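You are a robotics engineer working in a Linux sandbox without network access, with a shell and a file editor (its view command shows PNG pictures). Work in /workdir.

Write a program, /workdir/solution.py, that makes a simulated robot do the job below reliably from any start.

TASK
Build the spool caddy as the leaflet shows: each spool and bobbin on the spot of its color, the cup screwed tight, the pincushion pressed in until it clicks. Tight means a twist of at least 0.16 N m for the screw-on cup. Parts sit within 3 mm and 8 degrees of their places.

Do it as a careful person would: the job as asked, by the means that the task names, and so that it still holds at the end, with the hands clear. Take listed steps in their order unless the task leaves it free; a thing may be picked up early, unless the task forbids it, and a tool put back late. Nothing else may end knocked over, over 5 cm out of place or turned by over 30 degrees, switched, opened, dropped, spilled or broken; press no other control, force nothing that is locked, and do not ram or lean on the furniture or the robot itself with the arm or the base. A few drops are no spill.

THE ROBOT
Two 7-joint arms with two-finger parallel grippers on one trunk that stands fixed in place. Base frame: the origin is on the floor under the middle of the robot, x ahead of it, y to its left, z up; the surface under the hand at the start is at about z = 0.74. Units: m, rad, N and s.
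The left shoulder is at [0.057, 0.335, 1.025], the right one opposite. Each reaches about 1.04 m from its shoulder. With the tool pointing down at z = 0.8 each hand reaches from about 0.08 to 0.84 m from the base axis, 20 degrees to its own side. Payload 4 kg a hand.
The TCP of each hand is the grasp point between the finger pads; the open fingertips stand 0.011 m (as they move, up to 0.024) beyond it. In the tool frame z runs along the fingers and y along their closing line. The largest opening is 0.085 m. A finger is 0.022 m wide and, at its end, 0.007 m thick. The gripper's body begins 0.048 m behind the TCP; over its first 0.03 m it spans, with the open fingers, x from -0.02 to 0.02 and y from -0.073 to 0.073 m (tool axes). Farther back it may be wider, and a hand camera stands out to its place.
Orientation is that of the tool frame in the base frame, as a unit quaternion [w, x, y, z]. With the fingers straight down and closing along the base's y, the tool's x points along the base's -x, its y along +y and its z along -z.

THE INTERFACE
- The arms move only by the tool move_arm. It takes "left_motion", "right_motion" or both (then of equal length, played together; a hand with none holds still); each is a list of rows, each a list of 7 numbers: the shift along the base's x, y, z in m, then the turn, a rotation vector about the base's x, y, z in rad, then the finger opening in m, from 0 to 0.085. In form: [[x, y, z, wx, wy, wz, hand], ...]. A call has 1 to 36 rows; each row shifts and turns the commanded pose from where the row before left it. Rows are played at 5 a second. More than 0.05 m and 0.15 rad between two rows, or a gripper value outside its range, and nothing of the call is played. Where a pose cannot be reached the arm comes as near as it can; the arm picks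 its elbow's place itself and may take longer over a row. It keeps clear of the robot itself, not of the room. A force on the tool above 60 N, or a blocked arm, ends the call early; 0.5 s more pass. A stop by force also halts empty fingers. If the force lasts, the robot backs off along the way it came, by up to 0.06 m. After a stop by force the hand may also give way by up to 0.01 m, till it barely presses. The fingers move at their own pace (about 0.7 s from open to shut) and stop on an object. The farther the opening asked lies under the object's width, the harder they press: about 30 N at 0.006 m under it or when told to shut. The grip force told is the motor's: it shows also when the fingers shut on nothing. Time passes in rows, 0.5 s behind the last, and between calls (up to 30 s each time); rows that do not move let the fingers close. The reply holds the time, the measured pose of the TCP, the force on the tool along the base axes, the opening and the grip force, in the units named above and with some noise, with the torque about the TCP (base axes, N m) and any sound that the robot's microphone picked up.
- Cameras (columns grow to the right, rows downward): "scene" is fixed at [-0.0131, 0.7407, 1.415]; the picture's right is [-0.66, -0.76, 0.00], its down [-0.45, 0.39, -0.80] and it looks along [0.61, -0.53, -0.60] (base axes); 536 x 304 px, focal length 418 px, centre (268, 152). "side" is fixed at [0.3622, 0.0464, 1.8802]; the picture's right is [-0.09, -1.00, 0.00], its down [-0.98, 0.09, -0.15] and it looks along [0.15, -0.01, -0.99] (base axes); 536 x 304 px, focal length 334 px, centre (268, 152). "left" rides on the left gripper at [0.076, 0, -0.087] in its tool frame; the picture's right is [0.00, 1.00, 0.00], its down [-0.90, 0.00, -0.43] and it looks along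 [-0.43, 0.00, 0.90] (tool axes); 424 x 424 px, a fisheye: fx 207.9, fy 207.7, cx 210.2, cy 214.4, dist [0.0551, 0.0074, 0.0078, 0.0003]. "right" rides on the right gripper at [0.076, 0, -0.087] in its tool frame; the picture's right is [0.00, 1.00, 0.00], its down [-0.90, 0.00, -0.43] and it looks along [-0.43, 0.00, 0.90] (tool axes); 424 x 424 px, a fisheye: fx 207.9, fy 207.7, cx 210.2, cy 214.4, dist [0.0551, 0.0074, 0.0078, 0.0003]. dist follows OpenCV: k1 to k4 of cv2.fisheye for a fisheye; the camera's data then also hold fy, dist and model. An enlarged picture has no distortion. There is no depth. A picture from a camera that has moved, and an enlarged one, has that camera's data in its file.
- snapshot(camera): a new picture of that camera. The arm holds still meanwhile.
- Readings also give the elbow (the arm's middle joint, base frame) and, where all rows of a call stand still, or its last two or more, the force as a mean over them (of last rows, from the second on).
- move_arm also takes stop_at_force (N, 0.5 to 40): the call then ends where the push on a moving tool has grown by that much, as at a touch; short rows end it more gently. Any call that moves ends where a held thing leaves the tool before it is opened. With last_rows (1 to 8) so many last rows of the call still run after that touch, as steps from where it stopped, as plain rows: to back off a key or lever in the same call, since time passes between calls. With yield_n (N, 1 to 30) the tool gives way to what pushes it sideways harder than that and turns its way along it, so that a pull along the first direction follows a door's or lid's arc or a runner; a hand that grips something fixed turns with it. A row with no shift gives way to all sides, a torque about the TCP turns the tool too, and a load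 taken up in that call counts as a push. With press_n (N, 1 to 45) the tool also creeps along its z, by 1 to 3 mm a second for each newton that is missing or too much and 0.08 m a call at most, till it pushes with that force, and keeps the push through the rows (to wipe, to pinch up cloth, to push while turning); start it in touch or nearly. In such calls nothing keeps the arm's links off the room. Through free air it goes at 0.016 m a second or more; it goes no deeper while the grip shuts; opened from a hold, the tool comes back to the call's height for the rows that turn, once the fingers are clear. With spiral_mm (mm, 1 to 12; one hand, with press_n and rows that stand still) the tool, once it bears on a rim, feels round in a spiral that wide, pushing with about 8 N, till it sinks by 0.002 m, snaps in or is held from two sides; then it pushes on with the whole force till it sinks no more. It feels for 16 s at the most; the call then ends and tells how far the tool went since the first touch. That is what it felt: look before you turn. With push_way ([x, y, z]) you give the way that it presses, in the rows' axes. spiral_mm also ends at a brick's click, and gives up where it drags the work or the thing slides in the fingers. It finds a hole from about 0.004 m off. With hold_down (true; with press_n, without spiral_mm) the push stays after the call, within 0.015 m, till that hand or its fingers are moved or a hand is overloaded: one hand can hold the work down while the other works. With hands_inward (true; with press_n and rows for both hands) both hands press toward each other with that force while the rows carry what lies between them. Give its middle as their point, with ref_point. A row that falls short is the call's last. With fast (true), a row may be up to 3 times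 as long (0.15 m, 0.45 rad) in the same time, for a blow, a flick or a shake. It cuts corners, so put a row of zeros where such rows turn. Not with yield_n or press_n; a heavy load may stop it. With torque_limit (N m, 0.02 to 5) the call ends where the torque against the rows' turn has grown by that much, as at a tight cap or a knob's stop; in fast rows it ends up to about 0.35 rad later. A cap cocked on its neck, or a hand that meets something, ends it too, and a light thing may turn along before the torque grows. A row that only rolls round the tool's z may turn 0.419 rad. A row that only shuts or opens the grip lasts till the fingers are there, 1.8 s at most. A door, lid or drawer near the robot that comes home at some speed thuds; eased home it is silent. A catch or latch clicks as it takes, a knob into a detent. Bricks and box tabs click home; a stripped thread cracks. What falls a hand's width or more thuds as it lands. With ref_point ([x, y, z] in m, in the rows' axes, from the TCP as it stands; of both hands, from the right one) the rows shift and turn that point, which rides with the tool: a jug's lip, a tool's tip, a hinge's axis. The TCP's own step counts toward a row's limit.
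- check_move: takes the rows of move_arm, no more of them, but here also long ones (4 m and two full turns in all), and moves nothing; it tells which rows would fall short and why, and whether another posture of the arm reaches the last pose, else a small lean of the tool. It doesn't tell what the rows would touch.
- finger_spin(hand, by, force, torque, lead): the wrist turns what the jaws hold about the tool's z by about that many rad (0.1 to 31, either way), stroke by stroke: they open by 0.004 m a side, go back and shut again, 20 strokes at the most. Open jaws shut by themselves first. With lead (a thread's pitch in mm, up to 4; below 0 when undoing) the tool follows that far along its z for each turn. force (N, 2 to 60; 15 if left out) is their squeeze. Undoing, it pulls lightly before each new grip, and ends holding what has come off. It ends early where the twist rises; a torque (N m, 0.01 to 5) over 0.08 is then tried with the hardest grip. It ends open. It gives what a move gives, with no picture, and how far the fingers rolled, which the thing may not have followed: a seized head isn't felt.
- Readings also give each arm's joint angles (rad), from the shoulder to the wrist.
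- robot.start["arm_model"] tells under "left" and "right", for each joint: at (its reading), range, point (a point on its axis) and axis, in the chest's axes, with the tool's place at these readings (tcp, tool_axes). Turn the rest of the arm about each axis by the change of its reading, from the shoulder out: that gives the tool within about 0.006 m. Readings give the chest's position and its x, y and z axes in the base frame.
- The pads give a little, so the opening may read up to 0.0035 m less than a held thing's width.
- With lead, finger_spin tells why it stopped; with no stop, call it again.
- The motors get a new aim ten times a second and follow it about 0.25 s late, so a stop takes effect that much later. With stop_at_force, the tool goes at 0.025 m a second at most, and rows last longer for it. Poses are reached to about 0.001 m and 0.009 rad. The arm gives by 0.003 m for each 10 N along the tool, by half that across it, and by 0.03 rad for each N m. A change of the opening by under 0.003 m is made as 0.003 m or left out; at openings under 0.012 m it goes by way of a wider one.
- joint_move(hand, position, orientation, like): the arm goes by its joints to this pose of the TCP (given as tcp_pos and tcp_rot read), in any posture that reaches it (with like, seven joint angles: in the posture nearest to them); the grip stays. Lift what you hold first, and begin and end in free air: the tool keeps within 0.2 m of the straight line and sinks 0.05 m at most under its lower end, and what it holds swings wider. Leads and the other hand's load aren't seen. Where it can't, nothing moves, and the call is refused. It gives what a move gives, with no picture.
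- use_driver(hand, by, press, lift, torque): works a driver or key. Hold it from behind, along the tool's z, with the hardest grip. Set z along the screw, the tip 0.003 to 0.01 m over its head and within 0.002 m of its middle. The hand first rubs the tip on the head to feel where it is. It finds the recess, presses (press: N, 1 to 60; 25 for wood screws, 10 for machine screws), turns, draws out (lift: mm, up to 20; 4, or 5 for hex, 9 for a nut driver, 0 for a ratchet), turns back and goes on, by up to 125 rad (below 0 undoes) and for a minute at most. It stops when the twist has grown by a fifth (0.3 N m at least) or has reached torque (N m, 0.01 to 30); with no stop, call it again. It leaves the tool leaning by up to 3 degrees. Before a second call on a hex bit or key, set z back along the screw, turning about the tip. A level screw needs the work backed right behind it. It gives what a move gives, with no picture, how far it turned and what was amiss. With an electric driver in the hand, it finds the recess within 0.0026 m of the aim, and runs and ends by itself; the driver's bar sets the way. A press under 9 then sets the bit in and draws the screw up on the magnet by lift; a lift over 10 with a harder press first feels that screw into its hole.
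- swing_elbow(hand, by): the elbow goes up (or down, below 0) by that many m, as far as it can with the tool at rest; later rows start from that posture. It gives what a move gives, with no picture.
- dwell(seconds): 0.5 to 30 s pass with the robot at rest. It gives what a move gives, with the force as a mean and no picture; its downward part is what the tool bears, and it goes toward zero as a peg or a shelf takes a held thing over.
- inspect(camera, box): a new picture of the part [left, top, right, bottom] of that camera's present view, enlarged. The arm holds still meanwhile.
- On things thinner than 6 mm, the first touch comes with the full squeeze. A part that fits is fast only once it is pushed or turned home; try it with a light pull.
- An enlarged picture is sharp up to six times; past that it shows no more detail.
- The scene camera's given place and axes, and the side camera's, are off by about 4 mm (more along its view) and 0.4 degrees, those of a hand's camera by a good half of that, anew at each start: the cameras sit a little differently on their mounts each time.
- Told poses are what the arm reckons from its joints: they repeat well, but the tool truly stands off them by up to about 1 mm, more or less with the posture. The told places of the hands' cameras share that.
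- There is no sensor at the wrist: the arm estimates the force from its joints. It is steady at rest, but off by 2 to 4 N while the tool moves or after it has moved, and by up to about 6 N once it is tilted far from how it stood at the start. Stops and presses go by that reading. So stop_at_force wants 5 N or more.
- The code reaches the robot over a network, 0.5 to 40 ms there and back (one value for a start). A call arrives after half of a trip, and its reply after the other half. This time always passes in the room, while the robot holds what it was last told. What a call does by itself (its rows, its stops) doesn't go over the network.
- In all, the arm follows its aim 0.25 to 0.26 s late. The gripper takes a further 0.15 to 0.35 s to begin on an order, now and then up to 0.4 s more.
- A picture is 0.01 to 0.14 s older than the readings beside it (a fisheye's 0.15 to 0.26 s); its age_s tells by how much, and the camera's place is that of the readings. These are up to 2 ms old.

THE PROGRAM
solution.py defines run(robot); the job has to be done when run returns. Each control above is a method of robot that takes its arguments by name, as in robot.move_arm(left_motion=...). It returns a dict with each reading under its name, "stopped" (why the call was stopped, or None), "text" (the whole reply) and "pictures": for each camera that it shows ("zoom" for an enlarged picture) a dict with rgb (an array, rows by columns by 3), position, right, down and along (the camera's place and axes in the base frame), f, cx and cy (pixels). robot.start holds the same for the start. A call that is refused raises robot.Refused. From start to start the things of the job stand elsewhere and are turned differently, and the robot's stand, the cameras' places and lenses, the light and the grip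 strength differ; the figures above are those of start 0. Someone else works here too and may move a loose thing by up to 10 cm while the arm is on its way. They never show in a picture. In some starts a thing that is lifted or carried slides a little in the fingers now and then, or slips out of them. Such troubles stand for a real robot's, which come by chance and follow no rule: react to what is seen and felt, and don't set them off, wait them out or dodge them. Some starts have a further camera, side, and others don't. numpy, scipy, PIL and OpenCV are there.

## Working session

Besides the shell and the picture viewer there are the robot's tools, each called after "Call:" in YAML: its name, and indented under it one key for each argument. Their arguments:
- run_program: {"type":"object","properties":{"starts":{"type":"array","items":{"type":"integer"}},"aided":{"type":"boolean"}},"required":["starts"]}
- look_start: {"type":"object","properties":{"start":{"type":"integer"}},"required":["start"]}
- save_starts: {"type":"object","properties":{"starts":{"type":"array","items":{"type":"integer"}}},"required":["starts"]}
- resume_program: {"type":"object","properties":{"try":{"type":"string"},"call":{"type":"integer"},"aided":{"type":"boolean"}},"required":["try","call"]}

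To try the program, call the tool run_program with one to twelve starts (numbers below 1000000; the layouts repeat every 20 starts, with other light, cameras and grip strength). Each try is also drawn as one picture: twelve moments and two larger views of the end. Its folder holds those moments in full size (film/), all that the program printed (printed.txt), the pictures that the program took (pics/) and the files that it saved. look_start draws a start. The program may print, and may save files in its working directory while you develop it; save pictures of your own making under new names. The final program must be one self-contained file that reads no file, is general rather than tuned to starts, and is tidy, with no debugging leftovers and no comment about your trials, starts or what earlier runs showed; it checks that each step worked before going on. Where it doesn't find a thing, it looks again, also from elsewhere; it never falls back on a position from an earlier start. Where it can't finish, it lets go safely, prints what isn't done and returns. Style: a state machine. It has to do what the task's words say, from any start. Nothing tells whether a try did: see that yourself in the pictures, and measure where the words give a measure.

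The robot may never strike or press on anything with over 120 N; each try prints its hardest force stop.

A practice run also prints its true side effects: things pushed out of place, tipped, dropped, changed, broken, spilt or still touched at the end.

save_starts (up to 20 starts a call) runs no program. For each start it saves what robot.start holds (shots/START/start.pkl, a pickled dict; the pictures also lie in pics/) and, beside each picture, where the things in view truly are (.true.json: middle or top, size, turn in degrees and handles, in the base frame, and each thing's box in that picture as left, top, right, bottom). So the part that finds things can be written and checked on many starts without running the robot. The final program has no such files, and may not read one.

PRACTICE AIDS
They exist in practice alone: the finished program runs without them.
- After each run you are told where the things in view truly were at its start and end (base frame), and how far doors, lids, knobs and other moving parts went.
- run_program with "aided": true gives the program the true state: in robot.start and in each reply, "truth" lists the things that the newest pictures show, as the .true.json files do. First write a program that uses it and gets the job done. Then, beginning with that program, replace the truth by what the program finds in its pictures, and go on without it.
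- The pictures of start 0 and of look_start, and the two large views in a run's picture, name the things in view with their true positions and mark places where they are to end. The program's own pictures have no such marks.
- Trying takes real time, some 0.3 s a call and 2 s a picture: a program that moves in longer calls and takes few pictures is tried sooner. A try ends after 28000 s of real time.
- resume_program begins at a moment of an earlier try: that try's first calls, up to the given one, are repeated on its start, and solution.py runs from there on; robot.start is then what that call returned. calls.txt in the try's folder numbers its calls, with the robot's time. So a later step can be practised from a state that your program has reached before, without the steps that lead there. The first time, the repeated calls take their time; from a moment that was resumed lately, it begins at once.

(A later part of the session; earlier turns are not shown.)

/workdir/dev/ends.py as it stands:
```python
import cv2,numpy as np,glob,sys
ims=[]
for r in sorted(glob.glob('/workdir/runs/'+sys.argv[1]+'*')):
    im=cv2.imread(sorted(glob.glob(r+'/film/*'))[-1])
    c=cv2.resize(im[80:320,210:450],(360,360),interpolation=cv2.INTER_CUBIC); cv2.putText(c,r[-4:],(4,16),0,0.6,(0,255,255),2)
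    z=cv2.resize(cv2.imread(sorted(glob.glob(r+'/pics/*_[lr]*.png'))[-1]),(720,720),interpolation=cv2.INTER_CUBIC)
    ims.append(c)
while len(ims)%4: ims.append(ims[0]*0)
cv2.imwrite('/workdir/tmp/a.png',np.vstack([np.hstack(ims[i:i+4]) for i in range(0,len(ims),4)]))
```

View /workdir/tmp/a.png

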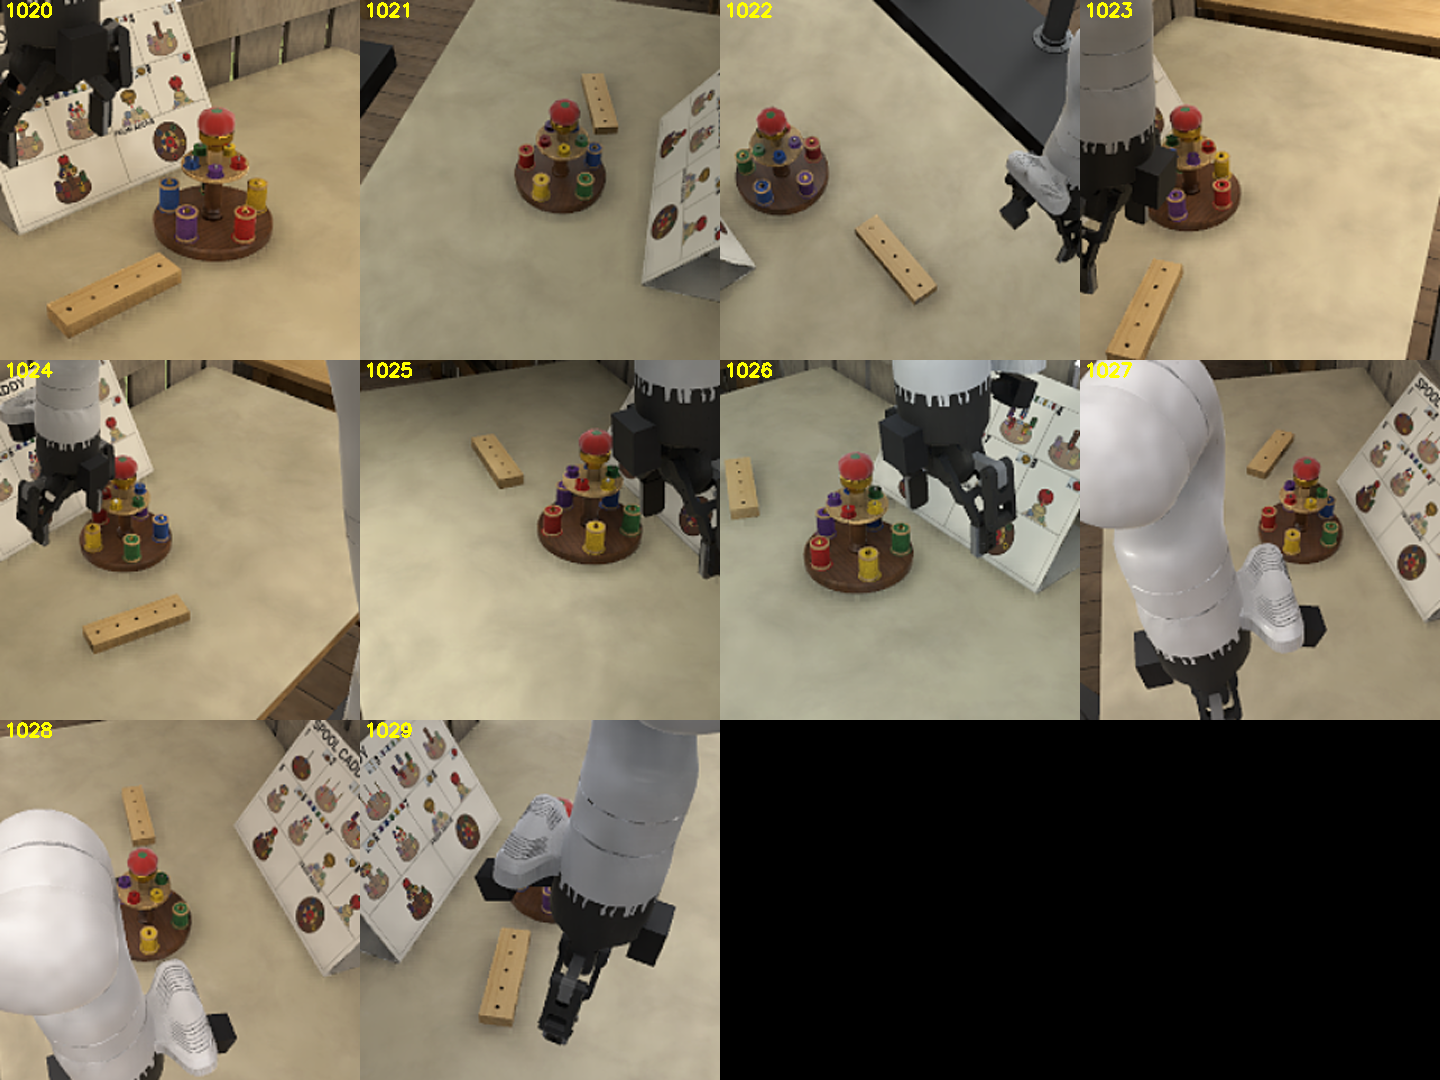

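Call:
run_program:
  starts: [1020,1021,1022,1023,1024,1025,1026,1027,1028,1029]

```text
start 1020: the program ran to its end; ended at 859 s after 474 calls; force stops 0; side effects: none; picture: runs/036_start1020/film.png
truly, at the start (base frame, m): caddy base middle [0.653, 0.1, 0.815], turned -90.0 degrees; spool pin middle [0.605, 0.382, 0.778], turned -90.0 degrees; quilting spool middle [0.669, 0.328, 0.762], turned 28.0 degrees; plastic bobbin middle [0.719, -0.047, 0.746], turned 178.0 degrees; spool pin middle [0.605, 0.346, 0.778], turned -90.0 degrees; quilting spool middle [0.68, 0.231, 0.762], turned 114.0 degrees; plastic bobbin middle [0.461, -0.193, 0.746], turned -154.0 degrees; spool pin middle [0.605, 0.31, 0.778], turned -90.0 degrees; quilting spool middle [0.46, 0.314, 0.762], turned -101.0 degrees; plastic bobbin middle [0.776, -0.05, 0.746], turned -43.0 degrees; spool pin middle [0.605, 0.274, 0.778], turned -90.0 degrees; quilting spool middle [0.771, 0.243, 0.762], turned -37.0 degrees; plastic bobbin middle [0.646, -0.3, 0.746], turned 106.0 degrees; spool pin middle [0.605, 0.238, 0.778], turned -90.0 degrees; quilting spool middle [0.557, 0.448, 0.762], turned -149.0 degrees; plastic bobbin middle [0.808, -0.177, 0.746], turned 178.0 degrees
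truly, at the end (base frame, m): caddy base middle [0.653, 0.1, 0.815], turned -92.0 degrees; spool pin middle [0.707, 0.057, 0.78], turned 1.0 degrees; quilting spool middle [0.584, 0.102, 0.784], turned -4.0 degrees; plastic bobbin middle [0.624, 0.082, 0.859], turned 153.0 degrees; quilting spool middle [0.629, 0.035, 0.784], turned 116.0 degrees; plastic bobbin middle [0.662, 0.067, 0.859], turned -115.0 degrees; spool pin middle [0.629, 0.036, 0.78], turned -92.0 degrees; quilting spool middle [0.708, 0.057, 0.784], turned 9.0 degrees; plastic bobbin middle [0.688, 0.099, 0.859], turned -31.0 degrees; spool pin middle [0.584, 0.103, 0.78], turned -84.0 degrees; quilting spool middle [0.71, 0.138, 0.784], turned -121.0 degrees; plastic bobbin middle [0.666, 0.133, 0.859], turned 95.0 degrees; quilting spool middle [0.635, 0.166, 0.784], turned -152.0 degrees; plastic bobbin middle [0.627, 0.122, 0.859], turned -166.0 degrees; turned column middle [0.654, 0.1, 0.804], turned -25.0 degrees; bobbin deck middle [0.654, 0.1, 0.862], turned -93.0 degrees
grip (pin): the left arm stopped in row 6 (left hand): the held thing left the tool
The caddy is built.

start 1021: the program ran to its end; ended at 848 s after 446 calls; force stops 0; side effects: none; picture: runs/036_start1021/film.png
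truly, at the start (base frame, m): caddy base middle [0.671, 0.14, 0.815], turned -91.0 degrees; spool pin middle [0.683, 0.44, 0.778], turned -70.0 degrees; quilting spool middle [0.823, 0.476, 0.762], turned 156.0 degrees; plastic bobbin middle [0.624, -0.229, 0.746], turned 157.0 degrees; spool pin middle [0.695, 0.406, 0.778], turned -70.0 degrees; quilting spool middle [0.542, 0.534, 0.762], turned -37.0 degrees; plastic bobbin middle [0.517, 0.041, 0.746], turned -4.0 degrees; spool pin middle [0.708, 0.372, 0.778], turned -70.0 degrees; quilting spool middle [0.892, 0.433, 0.762], turned 105.0 degrees; plastic bobbin middle [0.528, -0.255, 0.746], turned -178.0 degrees; spool pin middle [0.72, 0.339, 0.778], turned -70.0 degrees; quilting spool middle [0.544, 0.418, 0.762], turned -107.0 degrees; plastic bobbin middle [0.678, -0.17, 0.746], turned 123.0 degrees; spool pin middle [0.733, 0.305, 0.778], turned -70.0 degrees; quilting spool middle [0.6, 0.268, 0.762], turned 73.0 degrees; plastic bobbin middle [0.486, -0.105, 0.746], turned -173.0 degrees
truly, at the end (base frame, m): caddy base middle [0.672, 0.14, 0.815], turned -91.0 degrees; spool pin middle [0.727, 0.098, 0.78], turned -8.0 degrees; quilting spool middle [0.603, 0.14, 0.784], turned -178.0 degrees; plastic bobbin middle [0.643, 0.12, 0.859], turned 89.0 degrees; quilting spool middle [0.649, 0.075, 0.784], turned -36.0 degrees; plastic bobbin middle [0.682, 0.107, 0.859], turned 68.0 degrees; quilting spool middle [0.727, 0.097, 0.784], turned 163.0 degrees; plastic bobbin middle [0.707, 0.139, 0.859], turned -117.0 degrees; quilting spool middle [0.729, 0.179, 0.784], turned -19.0 degrees; plastic bobbin middle [0.685, 0.173, 0.859], turned 77.0 degrees; spool pin middle [0.65, 0.075, 0.78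], turned -84.0 degrees; quilting spool middle [0.652, 0.206, 0.784], turned 75.0 degrees; plastic bobbin middle [0.644, 0.161, 0.859], turned -164.0 degrees; turned column middle [0.672, 0.14, 0.804], turned -163.0 degrees; bobbin deck middle [0.672, 0.14, 0.862], turned -92.0 degrees; screw-on cup middle [0.672, 0.14, 0.892], turned 20.0 degrees
The pincushion is no longer where it was.
The caddy is built.

start 1022: the program ran to its end; ended at 829 s after 439 calls; force stops 0; side effects: none; picture: runs/036_start1022/film.png
truly, at the start (base frame, m): caddy base middle [0.625, -0.043, 0.815], turned -94.0 degrees; spool pin middle [0.559, 0.307, 0.778], turned -90.0 degrees; quilting spool middle [0.485, 0.311, 0.762], turned 129.0 degrees; plastic bobbin middle [0.688, -0.427, 0.746], turned 38.0 degrees; spool pin middle [0.559, 0.271, 0.778], turned -90.0 degrees; quilting spool middle [0.676, 0.343, 0.762], turned -99.0 degrees; plastic bobbin middle [0.469, 0.061, 0.746], turned 66.0 degrees; spool pin middle [0.559, 0.235, 0.778], turned -90.0 degrees; quilting spool middle [0.531, 0.467, 0.762], turned -29.0 degrees; plastic bobbin middle [0.721, -0.375, 0.746], turned -45.0 degrees; spool pin middle [0.56, 0.199, 0.778], turned -90.0 degrees; quilting spool middle [0.672, 0.209, 0.762], turned -56.0 degrees; plastic bobbin middle [0.459, -0.058, 0.746], turned -25.0 degrees; spool pin middle [0.56, 0.163, 0.778], turned -90.0 degrees; quilting spool middle [0.404, 0.112, 0.762], turned 89.0 degrees; plastic bobbin middle [0.442, -0.151, 0.746], turned 22.0 degrees
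truly, at the end (base frame, m): caddy base middle [0.625, -0.042, 0.815], turned -96.0 degrees; quilting spool middle [0.556, -0.035, 0.784], turned 110.0 degrees; plastic bobbin middle [0.596, -0.06, 0.859], turned 74.0 degrees; spool pin middle [0.685, -0.007, 0.78], turned 178.0 degrees; quilting spool middle [0.598, -0.105, 0.784], turned -85.0 degrees; plastic bobbin middle [0.634, -0.075, 0.859], turned 137.0 degrees; quilting spool middle [0.677, -0.087, 0.784], turned 51.0 degrees; plastic bobbin middle [0.66, -0.043, 0.859], turned -77.0 degrees; spool pin middle [0.61, 0.025, 0.78], turned -53.0 degrees; quilting spool middle [0.684, -0.007, 0.784], turned -128.0 degrees; plastic bobbin middle [0.638, -0.009, 0.859], turned -159.0 degrees; spool pin middle [0.556, -0.035, 0.78], turned -58.0 degrees; quilting spool middle [0.61, 0.025, 0.784], turned 80.0 degrees; plastic bobbin middle [0.598, -0.02, 0.859], turned 34.0 degrees; turned column middle [0.625, -0.042, 0.804], turned 134.0 degrees; bobbin deck middle [0.625, -0.042, 0.862], turned -94.0 degrees
The caddy is built.

start 1023: the program ran to its end; ended at 908 s after 487 calls; force stops 0; side effects: none; picture: runs/036_start1023/film.png
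truly, at the start (base frame, m): caddy base middle [0.619, 0.026, 0.815], turned -100.0 degrees; spool pin middle [0.562, 0.36, 0.778], turned -83.0 degrees; quilting spool middle [0.556, 0.417, 0.762], turned -41.0 degrees; plastic bobbin middle [0.36, -0.036, 0.746], turned 89.0 degrees; spool pin middle [0.566, 0.324, 0.778], turned -83.0 degrees; quilting spool middle [0.676, 0.358, 0.762], turned 172.0 degrees; plastic bobbin middle [0.586, -0.108, 0.746], turned -102.0 degrees; spool pin middle [0.57, 0.288, 0.778], turned -83.0 degrees; quilting spool middle [0.393, 0.061, 0.762], turned -117.0 degrees; plastic bobbin middle [0.668, -0.397, 0.746], turned 135.0 degrees; spool pin middle [0.574, 0.253, 0.778], turned -83.0 degrees; quilting spool middle [0.741, 0.349, 0.762], turned -138.0 degrees; plastic bobbin middle [0.737, -0.327, 0.746], turned -46.0 degrees; spool pin middle [0.578, 0.217, 0.778], turned -83.0 degrees; quilting spool middle [0.389, 0.303, 0.762], turned -95.0 degrees; plastic bobbin middle [0.474, -0.216, 0.746], turned -142.0 degrees
truly, at the end (base frame, m): caddy base middle [0.62, 0.026, 0.815], turned -103.0 degrees; quilting spool middle [0.552, 0.041, 0.784], turned -46.0 degrees; plastic bobbin middle [0.588, 0.013, 0.859], turned 147.0 degrees; spool pin middle [0.683, 0.054, 0.78], turned -10.0 degrees; quilting spool middle [0.584, -0.033, 0.784], turned 168.0 degrees; plastic bobbin middle [0.623, -0.008, 0.859], turned -130.0 degrees; spool pin middle [0.584, -0.033, 0.78], turned -86.0 degrees; quilting spool middle [0.665, -0.026, 0.784], turned -62.0 degrees; plastic bobbin middle [0.654, 0.019, 0.859], turned 54.0 degrees; spool pin middle [0.552, 0.042, 0.78], turned -73.0 degrees; quilting spool middle [0.683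, 0.053, 0.784], turned -166.0 degrees; plastic bobbin middle [0.638, 0.057, 0.859], turned -36.0 degrees; quilting spool middle [0.614, 0.095, 0.784], turned -35.0 degrees; plastic bobbin middle [0.598, 0.053, 0.859], turned -136.0 degrees; turned column middle [0.62, 0.026, 0.804], turned 82.0 degrees; bobbin deck middle [0.62, 0.027, 0.862], turned -103.0 degrees
grip (pin): the left arm stopped in row 5 (left hand): the held thing left the tool
grip (red spool): the fingers did not close on the red spool
The caddy is built.

start 1024: the program ran to its end; ended at 889 s after 484 calls; force stops 0; side effects: none; picture: runs/036_start1024/film.png
truly, at the start (base frame, m): caddy base middle [0.683, 0.141, 0.815], turned 92.0 degrees; spool pin middle [0.54, 0.362, 0.778], turned -112.0 degrees; quilting spool middle [0.639, 0.353, 0.762], turned 41.0 degrees; plastic bobbin middle [0.662, -0.231, 0.746], turned 175.0 degrees; spool pin middle [0.527, 0.328, 0.778], turned -112.0 degrees; quilting spool middle [0.696, 0.456, 0.762], turned -2.0 degrees; plastic bobbin middle [0.757, -0.056, 0.746], turned 57.0 degrees; spool pin middle [0.513, 0.295, 0.778], turned -112.0 degrees; quilting spool middle [0.51, 0.522, 0.762], turned 111.0 degrees; plastic bobbin middle [0.5, 0.104, 0.746], turned -54.0 degrees; spool pin middle [0.499, 0.262, 0.778], turned -112.0 degrees; quilting spool middle [0.724, 0.523, 0.762], turned 93.0 degrees; plastic bobbin middle [0.581, -0.227, 0.746], turned -135.0 degrees; spool pin middle [0.485, 0.229, 0.778], turned -112.0 degrees; quilting spool middle [0.734, 0.32, 0.762], turned -28.0 degrees; plastic bobbin middle [0.438, 0.064, 0.746], turned 4.0 degrees
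truly, at the end (base frame, m): caddy base middle [0.684, 0.142, 0.815], turned 90.0 degrees; spool pin middle [0.754, 0.142, 0.78], turned 17.0 degrees; quilting spool middle [0.754, 0.142, 0.784], turned 93.0 degrees; plastic bobbin middle [0.712, 0.162, 0.859], turned -127.0 degrees; spool pin middle [0.705, 0.076, 0.78], turned -25.0 degrees; quilting spool middle [0.706, 0.207, 0.784], turned -2.0 degrees; plastic bobbin middle [0.673, 0.175, 0.859], turned 34.0 degrees; quilting spool middle [0.628, 0.183, 0.784], turned 100.0 degrees; plastic bobbin middle [0.649, 0.141, 0.859], turned -17.0 degrees; spool pin middle [0.628, 0.102, 0.78], turned 180.0 degrees; quilting spool middle [0.629, 0.101, 0.784], turned 141.0 degrees; plastic bobbin middle [0.674, 0.108, 0.859], turned 175.0 degrees; quilting spool middle [0.706, 0.076, 0.784], turned -34.0 degrees; plastic bobbin middle [0.713, 0.122, 0.859], turned -99.0 degrees; turned column middle [0.684, 0.142, 0.804], turned 41.0 degrees; bobbin deck middle [0.684, 0.142, 0.862], turned 91.0 degrees
The caddy is built.

start 1025: the program ran to its end; ended at 807 s after 437 calls; force stops 0; side effects: none; picture: runs/036_start1025/film.png
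truly, at the start (base frame, m): caddy base middle [0.627, -0.02, 0.815], turned -92.0 degrees; spool pin middle [0.555, 0.332, 0.778], turned -90.0 degrees; quilting spool middle [0.65, 0.199, 0.762], turned 114.0 degrees; plastic bobbin middle [0.739, -0.252, 0.746], turned 27.0 degrees; spool pin middle [0.555, 0.296, 0.778], turned -90.0 degrees; quilting spool middle [0.635, 0.365, 0.762], turned -176.0 degrees; plastic bobbin middle [0.556, 0.123, 0.746], turned 161.0 degrees; spool pin middle [0.555, 0.26, 0.778], turned -90.0 degrees; quilting spool middle [0.494, 0.218, 0.762], turned -52.0 degrees; plastic bobbin middle [0.655, -0.326, 0.746], turned -128.0 degrees; spool pin middle [0.555, 0.224, 0.778], turned -90.0 degrees; quilting spool middle [0.725, 0.276, 0.762], turned -166.0 degrees; plastic bobbin middle [0.451, -0.174, 0.746], turned -47.0 degrees; spool pin middle [0.555, 0.188, 0.778], turned -90.0 degrees; quilting spool middle [0.416, 0.035, 0.762], turned -137.0 degrees; plastic bobbin middle [0.587, -0.46, 0.746], turned 68.0 degrees
truly, at the end (base frame, m): caddy base middle [0.627, -0.02, 0.815], turned -92.0 degrees; quilting spool middle [0.558, -0.018, 0.784], turned 109.0 degrees; plastic bobbin middle [0.598, -0.039, 0.859], turned 59.0 degrees; spool pin middle [0.685, 0.018, 0.78], turned 0.0 degrees; quilting spool middle [0.603, -0.085, 0.784], turned -136.0 degrees; plastic bobbin middle [0.636, -0.053, 0.859], turned 175.0 degrees; quilting spool middle [0.682, -0.063, 0.784], turned -66.0 degrees; plastic bobbin middle [0.662, -0.021, 0.859], turned 135.0 degrees; spool pin middle [0.608, 0.046, 0.78], turned -54.0 degrees; quilting spool middle [0.685, 0.018, 0.784], turned -178.0 degrees; plastic bobbin middle [0.639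, 0.013, 0.859], turned -51.0 degrees; spool pin middle [0.558, -0.017, 0.78], turned -56.0 degrees; quilting spool middle [0.609, 0.046, 0.784], turned -136.0 degrees; plastic bobbin middle [0.6, 0.002, 0.859], turned 60.0 degrees; turned column middle [0.627, -0.019, 0.804], turned -40.0 degrees; bobbin deck middle [0.627, -0.02, 0.862], turned -92.0 degrees
The caddy is built.

start 1026: the program ran to its end; ended at 957 s after 531 calls; force stops 0; side effects: none; picture: runs/036_start1026/film.png
truly, at the start (base frame, m): caddy base middle [0.609, -0.098, 0.815], turned -91.0 degrees; spool pin middle [0.571, 0.269, 0.778], turned -112.0 degrees; quilting spool middle [0.702, 0.345, 0.762], turned 46.0 degrees; plastic bobbin middle [0.494, -0.325, 0.746], turned 76.0 degrees; spool pin middle [0.558, 0.236, 0.778], turned -112.0 degrees; quilting spool middle [0.708, 0.15, 0.762], turned 172.0 degrees; plastic bobbin middle [0.426, -0.061, 0.746], turned 120.0 degrees; spool pin middle [0.545, 0.202, 0.778], turned -112.0 degrees; quilting spool middle [0.777, 0.182, 0.762], turned -2.0 degrees; plastic bobbin middle [0.774, -0.513, 0.746], turned -9.0 degrees; spool pin middle [0.531, 0.169, 0.778], turned -112.0 degrees; quilting spool middle [0.526, 0.056, 0.762], turned -118.0 degrees; plastic bobbin middle [0.502, -0.226, 0.746], turned -97.0 degrees; spool pin middle [0.518, 0.135, 0.778], turned -112.0 degrees; quilting spool middle [0.662, 0.071, 0.762], turned -45.0 degrees; plastic bobbin middle [0.592, -0.52, 0.746], turned 44.0 degrees
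truly, at the end (base frame, m): caddy base middle [0.609, -0.098, 0.815], turned -92.0 degrees; spool pin middle [0.666, -0.059, 0.78], turned -115.0 degrees; quilting spool middle [0.539, -0.096, 0.784], turned 45.0 degrees; plastic bobbin middle [0.58, -0.118, 0.859], turned 97.0 degrees; quilting spool middle [0.584, -0.163, 0.784], turned 178.0 degrees; plastic bobbin middle [0.619, -0.131, 0.859], turned 100.0 degrees; quilting spool middle [0.663, -0.14, 0.784], turned -19.0 degrees; plastic bobbin middle [0.644, -0.098, 0.859], turned 17.0 degrees; spool pin middle [0.54, -0.096, 0.78], turned -80.0 degrees; quilting spool middle [0.666, -0.059, 0.784], turned -134.0 degrees; plastic bobbin middle [0.62, -0.065, 0.859], turned -26.0 degrees; spool pin middle [0.589, -0.032, 0.78], turned -118.0 degrees; quilting spool middle [0.589, -0.032, 0.784], turned -48.0 degrees; plastic bobbin middle [0.581, -0.077, 0.859], turned 36.0 degrees; turned column middle [0.609, -0.097, 0.804], turned -91.0 degrees; bobbin deck middle [0.609, -0.098, 0.862], turned -91.0 degrees
The caddy is built.

start 1027: the program ran to its end; ended at 909 s after 497 calls; force stops 0; side effects: none; picture: runs/036_start1027/film.png
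truly, at the start (base frame, m): caddy base middle [0.713, 0.08, 0.815], turned -95.0 degrees; quilting spool middle [0.73, 0.493, 0.762], turned -33.0 degrees; plastic bobbin middle [0.596, -0.381, 0.746], turned 141.0 degrees; quilting spool middle [0.665, 0.498, 0.762], turned 152.0 degrees; plastic bobbin middle [0.909, -0.284, 0.746], turned -37.0 degrees; quilting spool middle [0.577, 0.0, 0.762], turned 124.0 degrees; plastic bobbin middle [0.598, -0.249, 0.746], turned -11.0 degrees; spool pin middle [0.689, 0.333, 0.778], turned -126.0 degrees; quilting spool middle [0.869, 0.437, 0.762], turned 147.0 degrees; plastic bobbin middle [0.473, -0.028, 0.746], turned 86.0 degrees; spool pin middle [0.668, 0.304, 0.778], turned -126.0 degrees; quilting spool middle [0.513, 0.459, 0.762], turned -19.0 degrees; plastic bobbin middle [0.54, -0.299, 0.746], turned -111.0 degrees; turned column middle [0.509, -0.185, 0.783], turned 9.0 degrees; bobbin deck middle [0.752, -0.109, 0.755], turned 11.0 degrees; screw-on cup middle [0.758, -0.313, 0.754], turned -128.0 degrees
truly, at the end (base frame, m): caddy base middle [0.714, 0.08, 0.815], turned -102.0 degrees; spool pin middle [0.76, 0.029, 0.78], turned -115.0 degrees; quilting spool middle [0.646, 0.095, 0.784], turned -28.0 degrees; plastic bobbin middle [0.682, 0.066, 0.859], turned 77.0 degrees; spool pin middle [0.777, 0.108, 0.78], turned 158.0 degrees; quilting spool middle [0.679, 0.02, 0.784], turned -159.0 degrees; plastic bobbin middle [0.718, 0.046, 0.859], turned -5.0 degrees; spool pin middle [0.679, 0.02, 0.78], turned -172.0 degrees; quilting spool middle [0.76, 0.028, 0.784], turned 58.0 degrees; plastic bobbin middle [0.748, 0.074, 0.859], turned 27.0 degrees; spool pin middle [0.707, 0.149,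 0.78], turned 172.0 degrees; quilting spool middle [0.778, 0.108, 0.784], turned 91.0 degrees; plastic bobbin middle [0.731, 0.111, 0.859], turned 169.0 degrees; spool pin middle [0.647, 0.095, 0.78], turned -146.0 degrees; quilting spool middle [0.708, 0.149, 0.784], turned 20.0 degrees; plastic bobbin middle [0.69, 0.106, 0.859], turned -119.0 degrees
grip (yellow spool): the fingers did not close on the yellow spool
The caddy is built.

start 1028: the program ran to its end; ended at 851 s after 465 calls; force stops 0; side effects: none; picture: runs/036_start1028/film.png
truly, at the start (base frame, m): caddy base middle [0.597, 0.005, 0.815], turned -80.0 degrees; spool pin middle [0.665, 0.378, 0.778], turned -95.0 degrees; quilting spool middle [0.956, 0.377, 0.762], turned 128.0 degrees; plastic bobbin middle [0.646, -0.235, 0.746], turned 44.0 degrees; spool pin middle [0.662, 0.342, 0.778], turned -95.0 degrees; quilting spool middle [0.82, 0.32, 0.762], turned 165.0 degrees; plastic bobbin middle [0.536, -0.25, 0.746], turned -174.0 degrees; spool pin middle [0.659, 0.306, 0.778], turned -95.0 degrees; quilting spool middle [0.756, 0.101, 0.762], turned 32.0 degrees; plastic bobbin middle [0.769, -0.419, 0.746], turned 1.0 degrees; spool pin middle [0.656, 0.27, 0.778], turned -95.0 degrees; quilting spool middle [0.654, 0.177, 0.762], turned -120.0 degrees; plastic bobbin middle [0.62, -0.135, 0.746], turned -159.0 degrees; spool pin middle [0.653, 0.235, 0.778], turned -95.0 degrees; quilting spool middle [0.724, 0.364, 0.762], turned 95.0 degrees; plastic bobbin middle [0.604, -0.322, 0.746], turned -12.0 degrees
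truly, at the end (base frame, m): caddy base middle [0.598, 0.005, 0.815], turned -80.0 degrees; quilting spool middle [0.531, -0.007, 0.784], turned 149.0 degrees; plastic bobbin middle [0.574, -0.02, 0.859], turned 75.0 degrees; spool pin middle [0.588, -0.064, 0.78], turned -67.0 degrees; quilting spool middle [0.588, -0.064, 0.784], turned -166.0 degrees; plastic bobbin middle [0.614, -0.025, 0.859], turned 167.0 degrees; quilting spool middle [0.659, -0.026, 0.784], turned 60.0 degrees; plastic bobbin middle [0.632, 0.011, 0.859], turned 30.0 degrees; quilting spool middle [0.646, 0.055, 0.784], turned -120.0 degrees; plastic bobbin middle [0.603, 0.04, 0.859], turned 172.0 degrees; spool pin middle [0.53, -0.007, 0.78], turned -62.0 degrees; quilting spool middle [0.565, 0.067, 0.784], turned 65.0 degrees; plastic bobbin middle [0.567, 0.021, 0.859], turned -39.0 degrees; turned column middle [0.598, 0.005, 0.804], turned -146.0 degrees; bobbin deck middle [0.598, 0.005, 0.862], turned -81.0 degrees; screw-on cup middle [0.598, 0.005, 0.892], turned -157.0 degrees
The caddy is built.

start 1029: the program ran to its end; ended at 925 s after 490 calls; force stops 0; side effects: none; picture: runs/036_start1029/film.png
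truly, at the start (base frame, m): caddy base middle [0.644, -0.014, 0.815], turned -93.0 degrees; spool pin middle [0.635, 0.282, 0.778], turned -78.0 degrees; quilting spool middle [0.772, 0.223, 0.762], turned 50.0 degrees; plastic bobbin middle [0.629, -0.173, 0.746], turned -144.0 degrees; spool pin middle [0.642, 0.247, 0.778], turned -78.0 degrees; quilting spool middle [0.492, 0.164, 0.762], turned -139.0 degrees; plastic bobbin middle [0.77, -0.157, 0.746], turned -113.0 degrees; spool pin middle [0.65, 0.212, 0.778], turned -78.0 degrees; quilting spool middle [0.739, 0.462, 0.762], turned -150.0 degrees; plastic bobbin middle [0.737, -0.428, 0.746], turned -80.0 degrees; spool pin middle [0.657, 0.176, 0.778], turned -78.0 degrees; quilting spool middle [0.745, 0.306, 0.762], turned -45.0 degrees; plastic bobbin middle [0.688, -0.219, 0.746], turned 139.0 degrees; spool pin middle [0.665, 0.141, 0.778], turned -78.0 degrees; quilting spool middle [0.656, 0.43, 0.762], turned -163.0 degrees; plastic bobbin middle [0.509, 0.069, 0.746], turned 143.0 degrees
truly, at the end (base frame, m): caddy base middle [0.644, -0.013, 0.815], turned -96.0 degrees; spool pin middle [0.695, -0.06, 0.78], turned 4.0 degrees; quilting spool middle [0.576, -0.006, 0.784], turned 73.0 degrees; plastic bobbin middle [0.614, -0.029, 0.859], turned -144.0 degrees; spool pin middle [0.704, 0.021, 0.78], turned 8.0 degrees; quilting spool middle [0.616, -0.077, 0.784], turned -143.0 degrees; plastic bobbin middle [0.65, -0.047, 0.859], turned -169.0 degrees; quilting spool middle [0.696, -0.06, 0.784], turned -125.0 degrees; plastic bobbin middle [0.678, -0.017, 0.859], turned -122.0 degrees; spool pin middle [0.63, 0.054, 0.78], turned -48.0 degrees; quilting spool middle [0.704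, 0.021, 0.784], turned 2.0 degrees; plastic bobbin middle [0.66, 0.019, 0.859], turned 127.0 degrees; spool pin middle [0.575, -0.006, 0.78], turned -62.0 degrees; quilting spool middle [0.631, 0.054, 0.784], turned -176.0 degrees; plastic bobbin middle [0.619, 0.012, 0.859], turned 155.0 degrees; turned column middle [0.644, -0.013, 0.804], turned -2.0 degrees
grip (deck): the left arm stopped in row 6 (left hand): the held thing left the tool
The caddy is built.
```

```bash
cd /workdir && python3 dev/ends.py 036 && md5sum solution.py runs/035_start1010/solution.py runs/036_start1029/solution.py && grep -n -i -E "truth|pickle|open\(|practice|start [0-9]|trial run|debug" solution.py; echo "slips:"; cat runs/03[56]_*/printed.txt | grep -c -E "left the (tool|fingers)"; grep -l -E "left the (tool|fingers)" runs/03[56]_*/printed.txt | wc -l; echo "empty grips:"; cat runs/03[56]_*/printed.txt | grep -c "did not close"; echo "last ten:"; grep -h -E "left the (tool|fingers)|did not close|no longer" runs/036_*/printed.txt | cut -c1-60
```

```text
adec759b0a6a340bccd415bc6bd27474  solution.py
adec759b0a6a340bccd415bc6bd27474  runs/035_start1010/solution.py
adec759b0a6a340bccd415bc6bd27474  runs/036_start1029/solution.py
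slips:
13
8
empty grips:
4
last ten:
grip (pin): the left arm stopped in row 6 (left hand): the h
The pincushion is no longer where it was.
grip (pin): the left arm stopped in row 5 (left hand): the h
grip (red spool): the fingers did not close on the red spool
grip (yellow spool): the fingers did not close on the yellow
grip (deck): the left arm stopped in row 6 (left hand): the 
```

View /workdir/tmp/a.png

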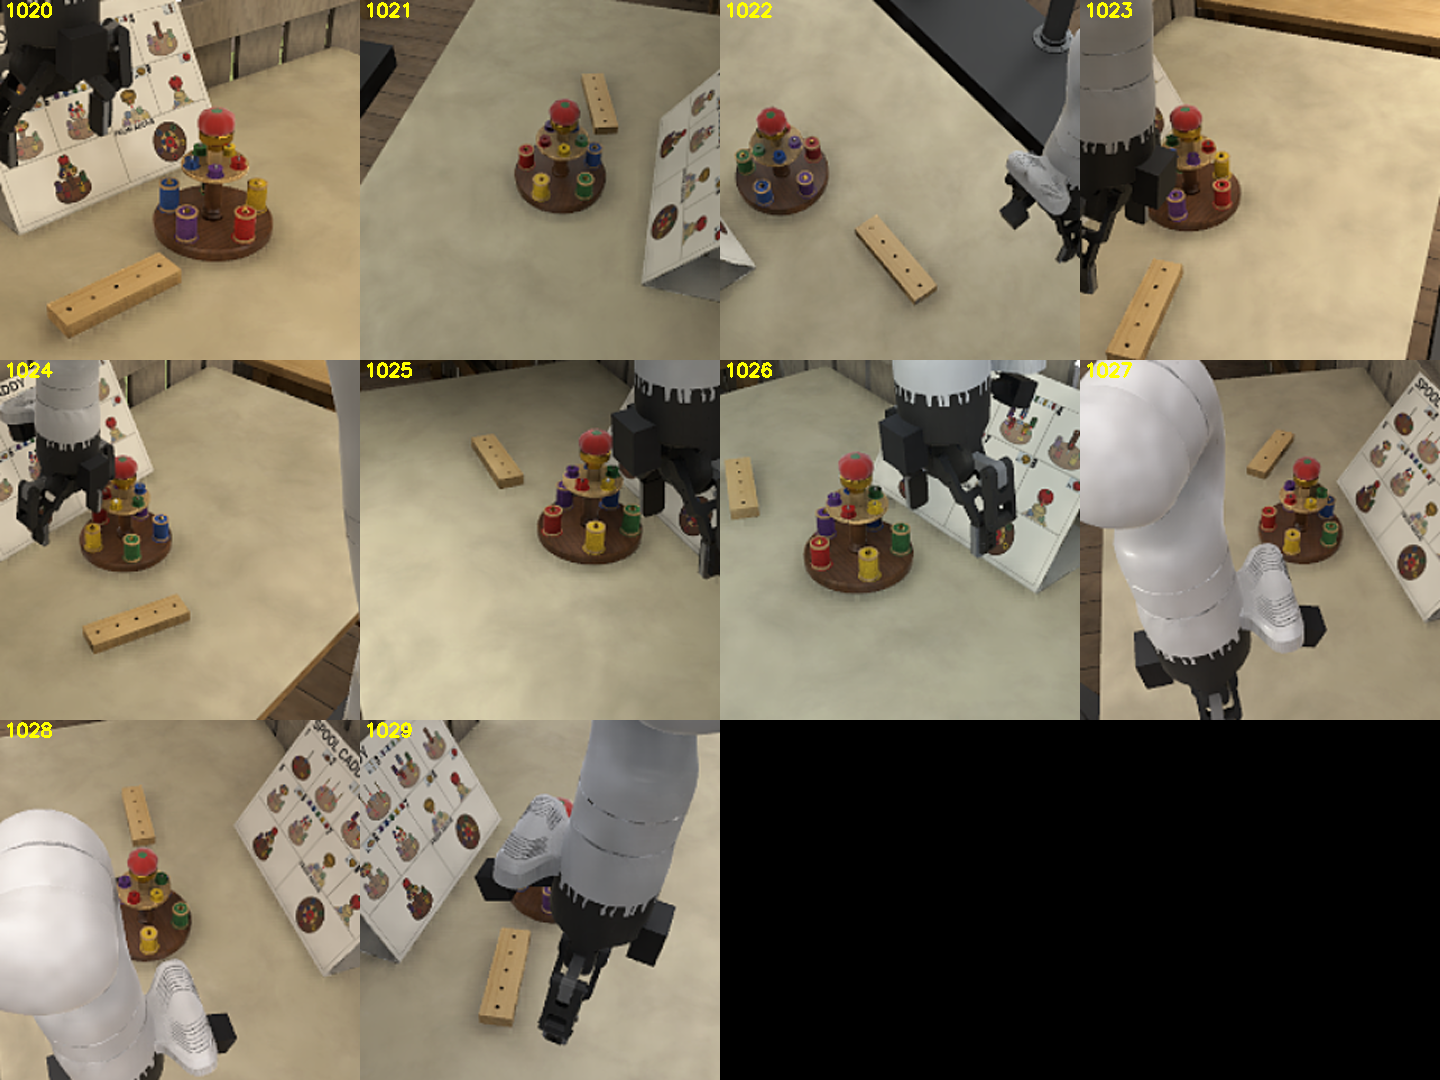

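```bash
cd /workdir && python3 -c "
import cv2,glob
cv2.imwrite('tmp/a.png',cv2.resize(cv2.imread(sorted(glob.glob('runs/036_start1029/pics/*_zoom.png'))[-1]),(400,400)))"
```

```text
(no output)
```

View /workdir/tmp/a.png

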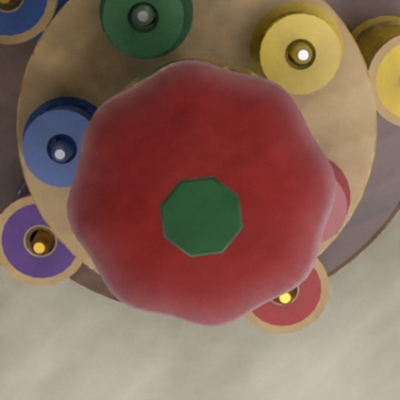

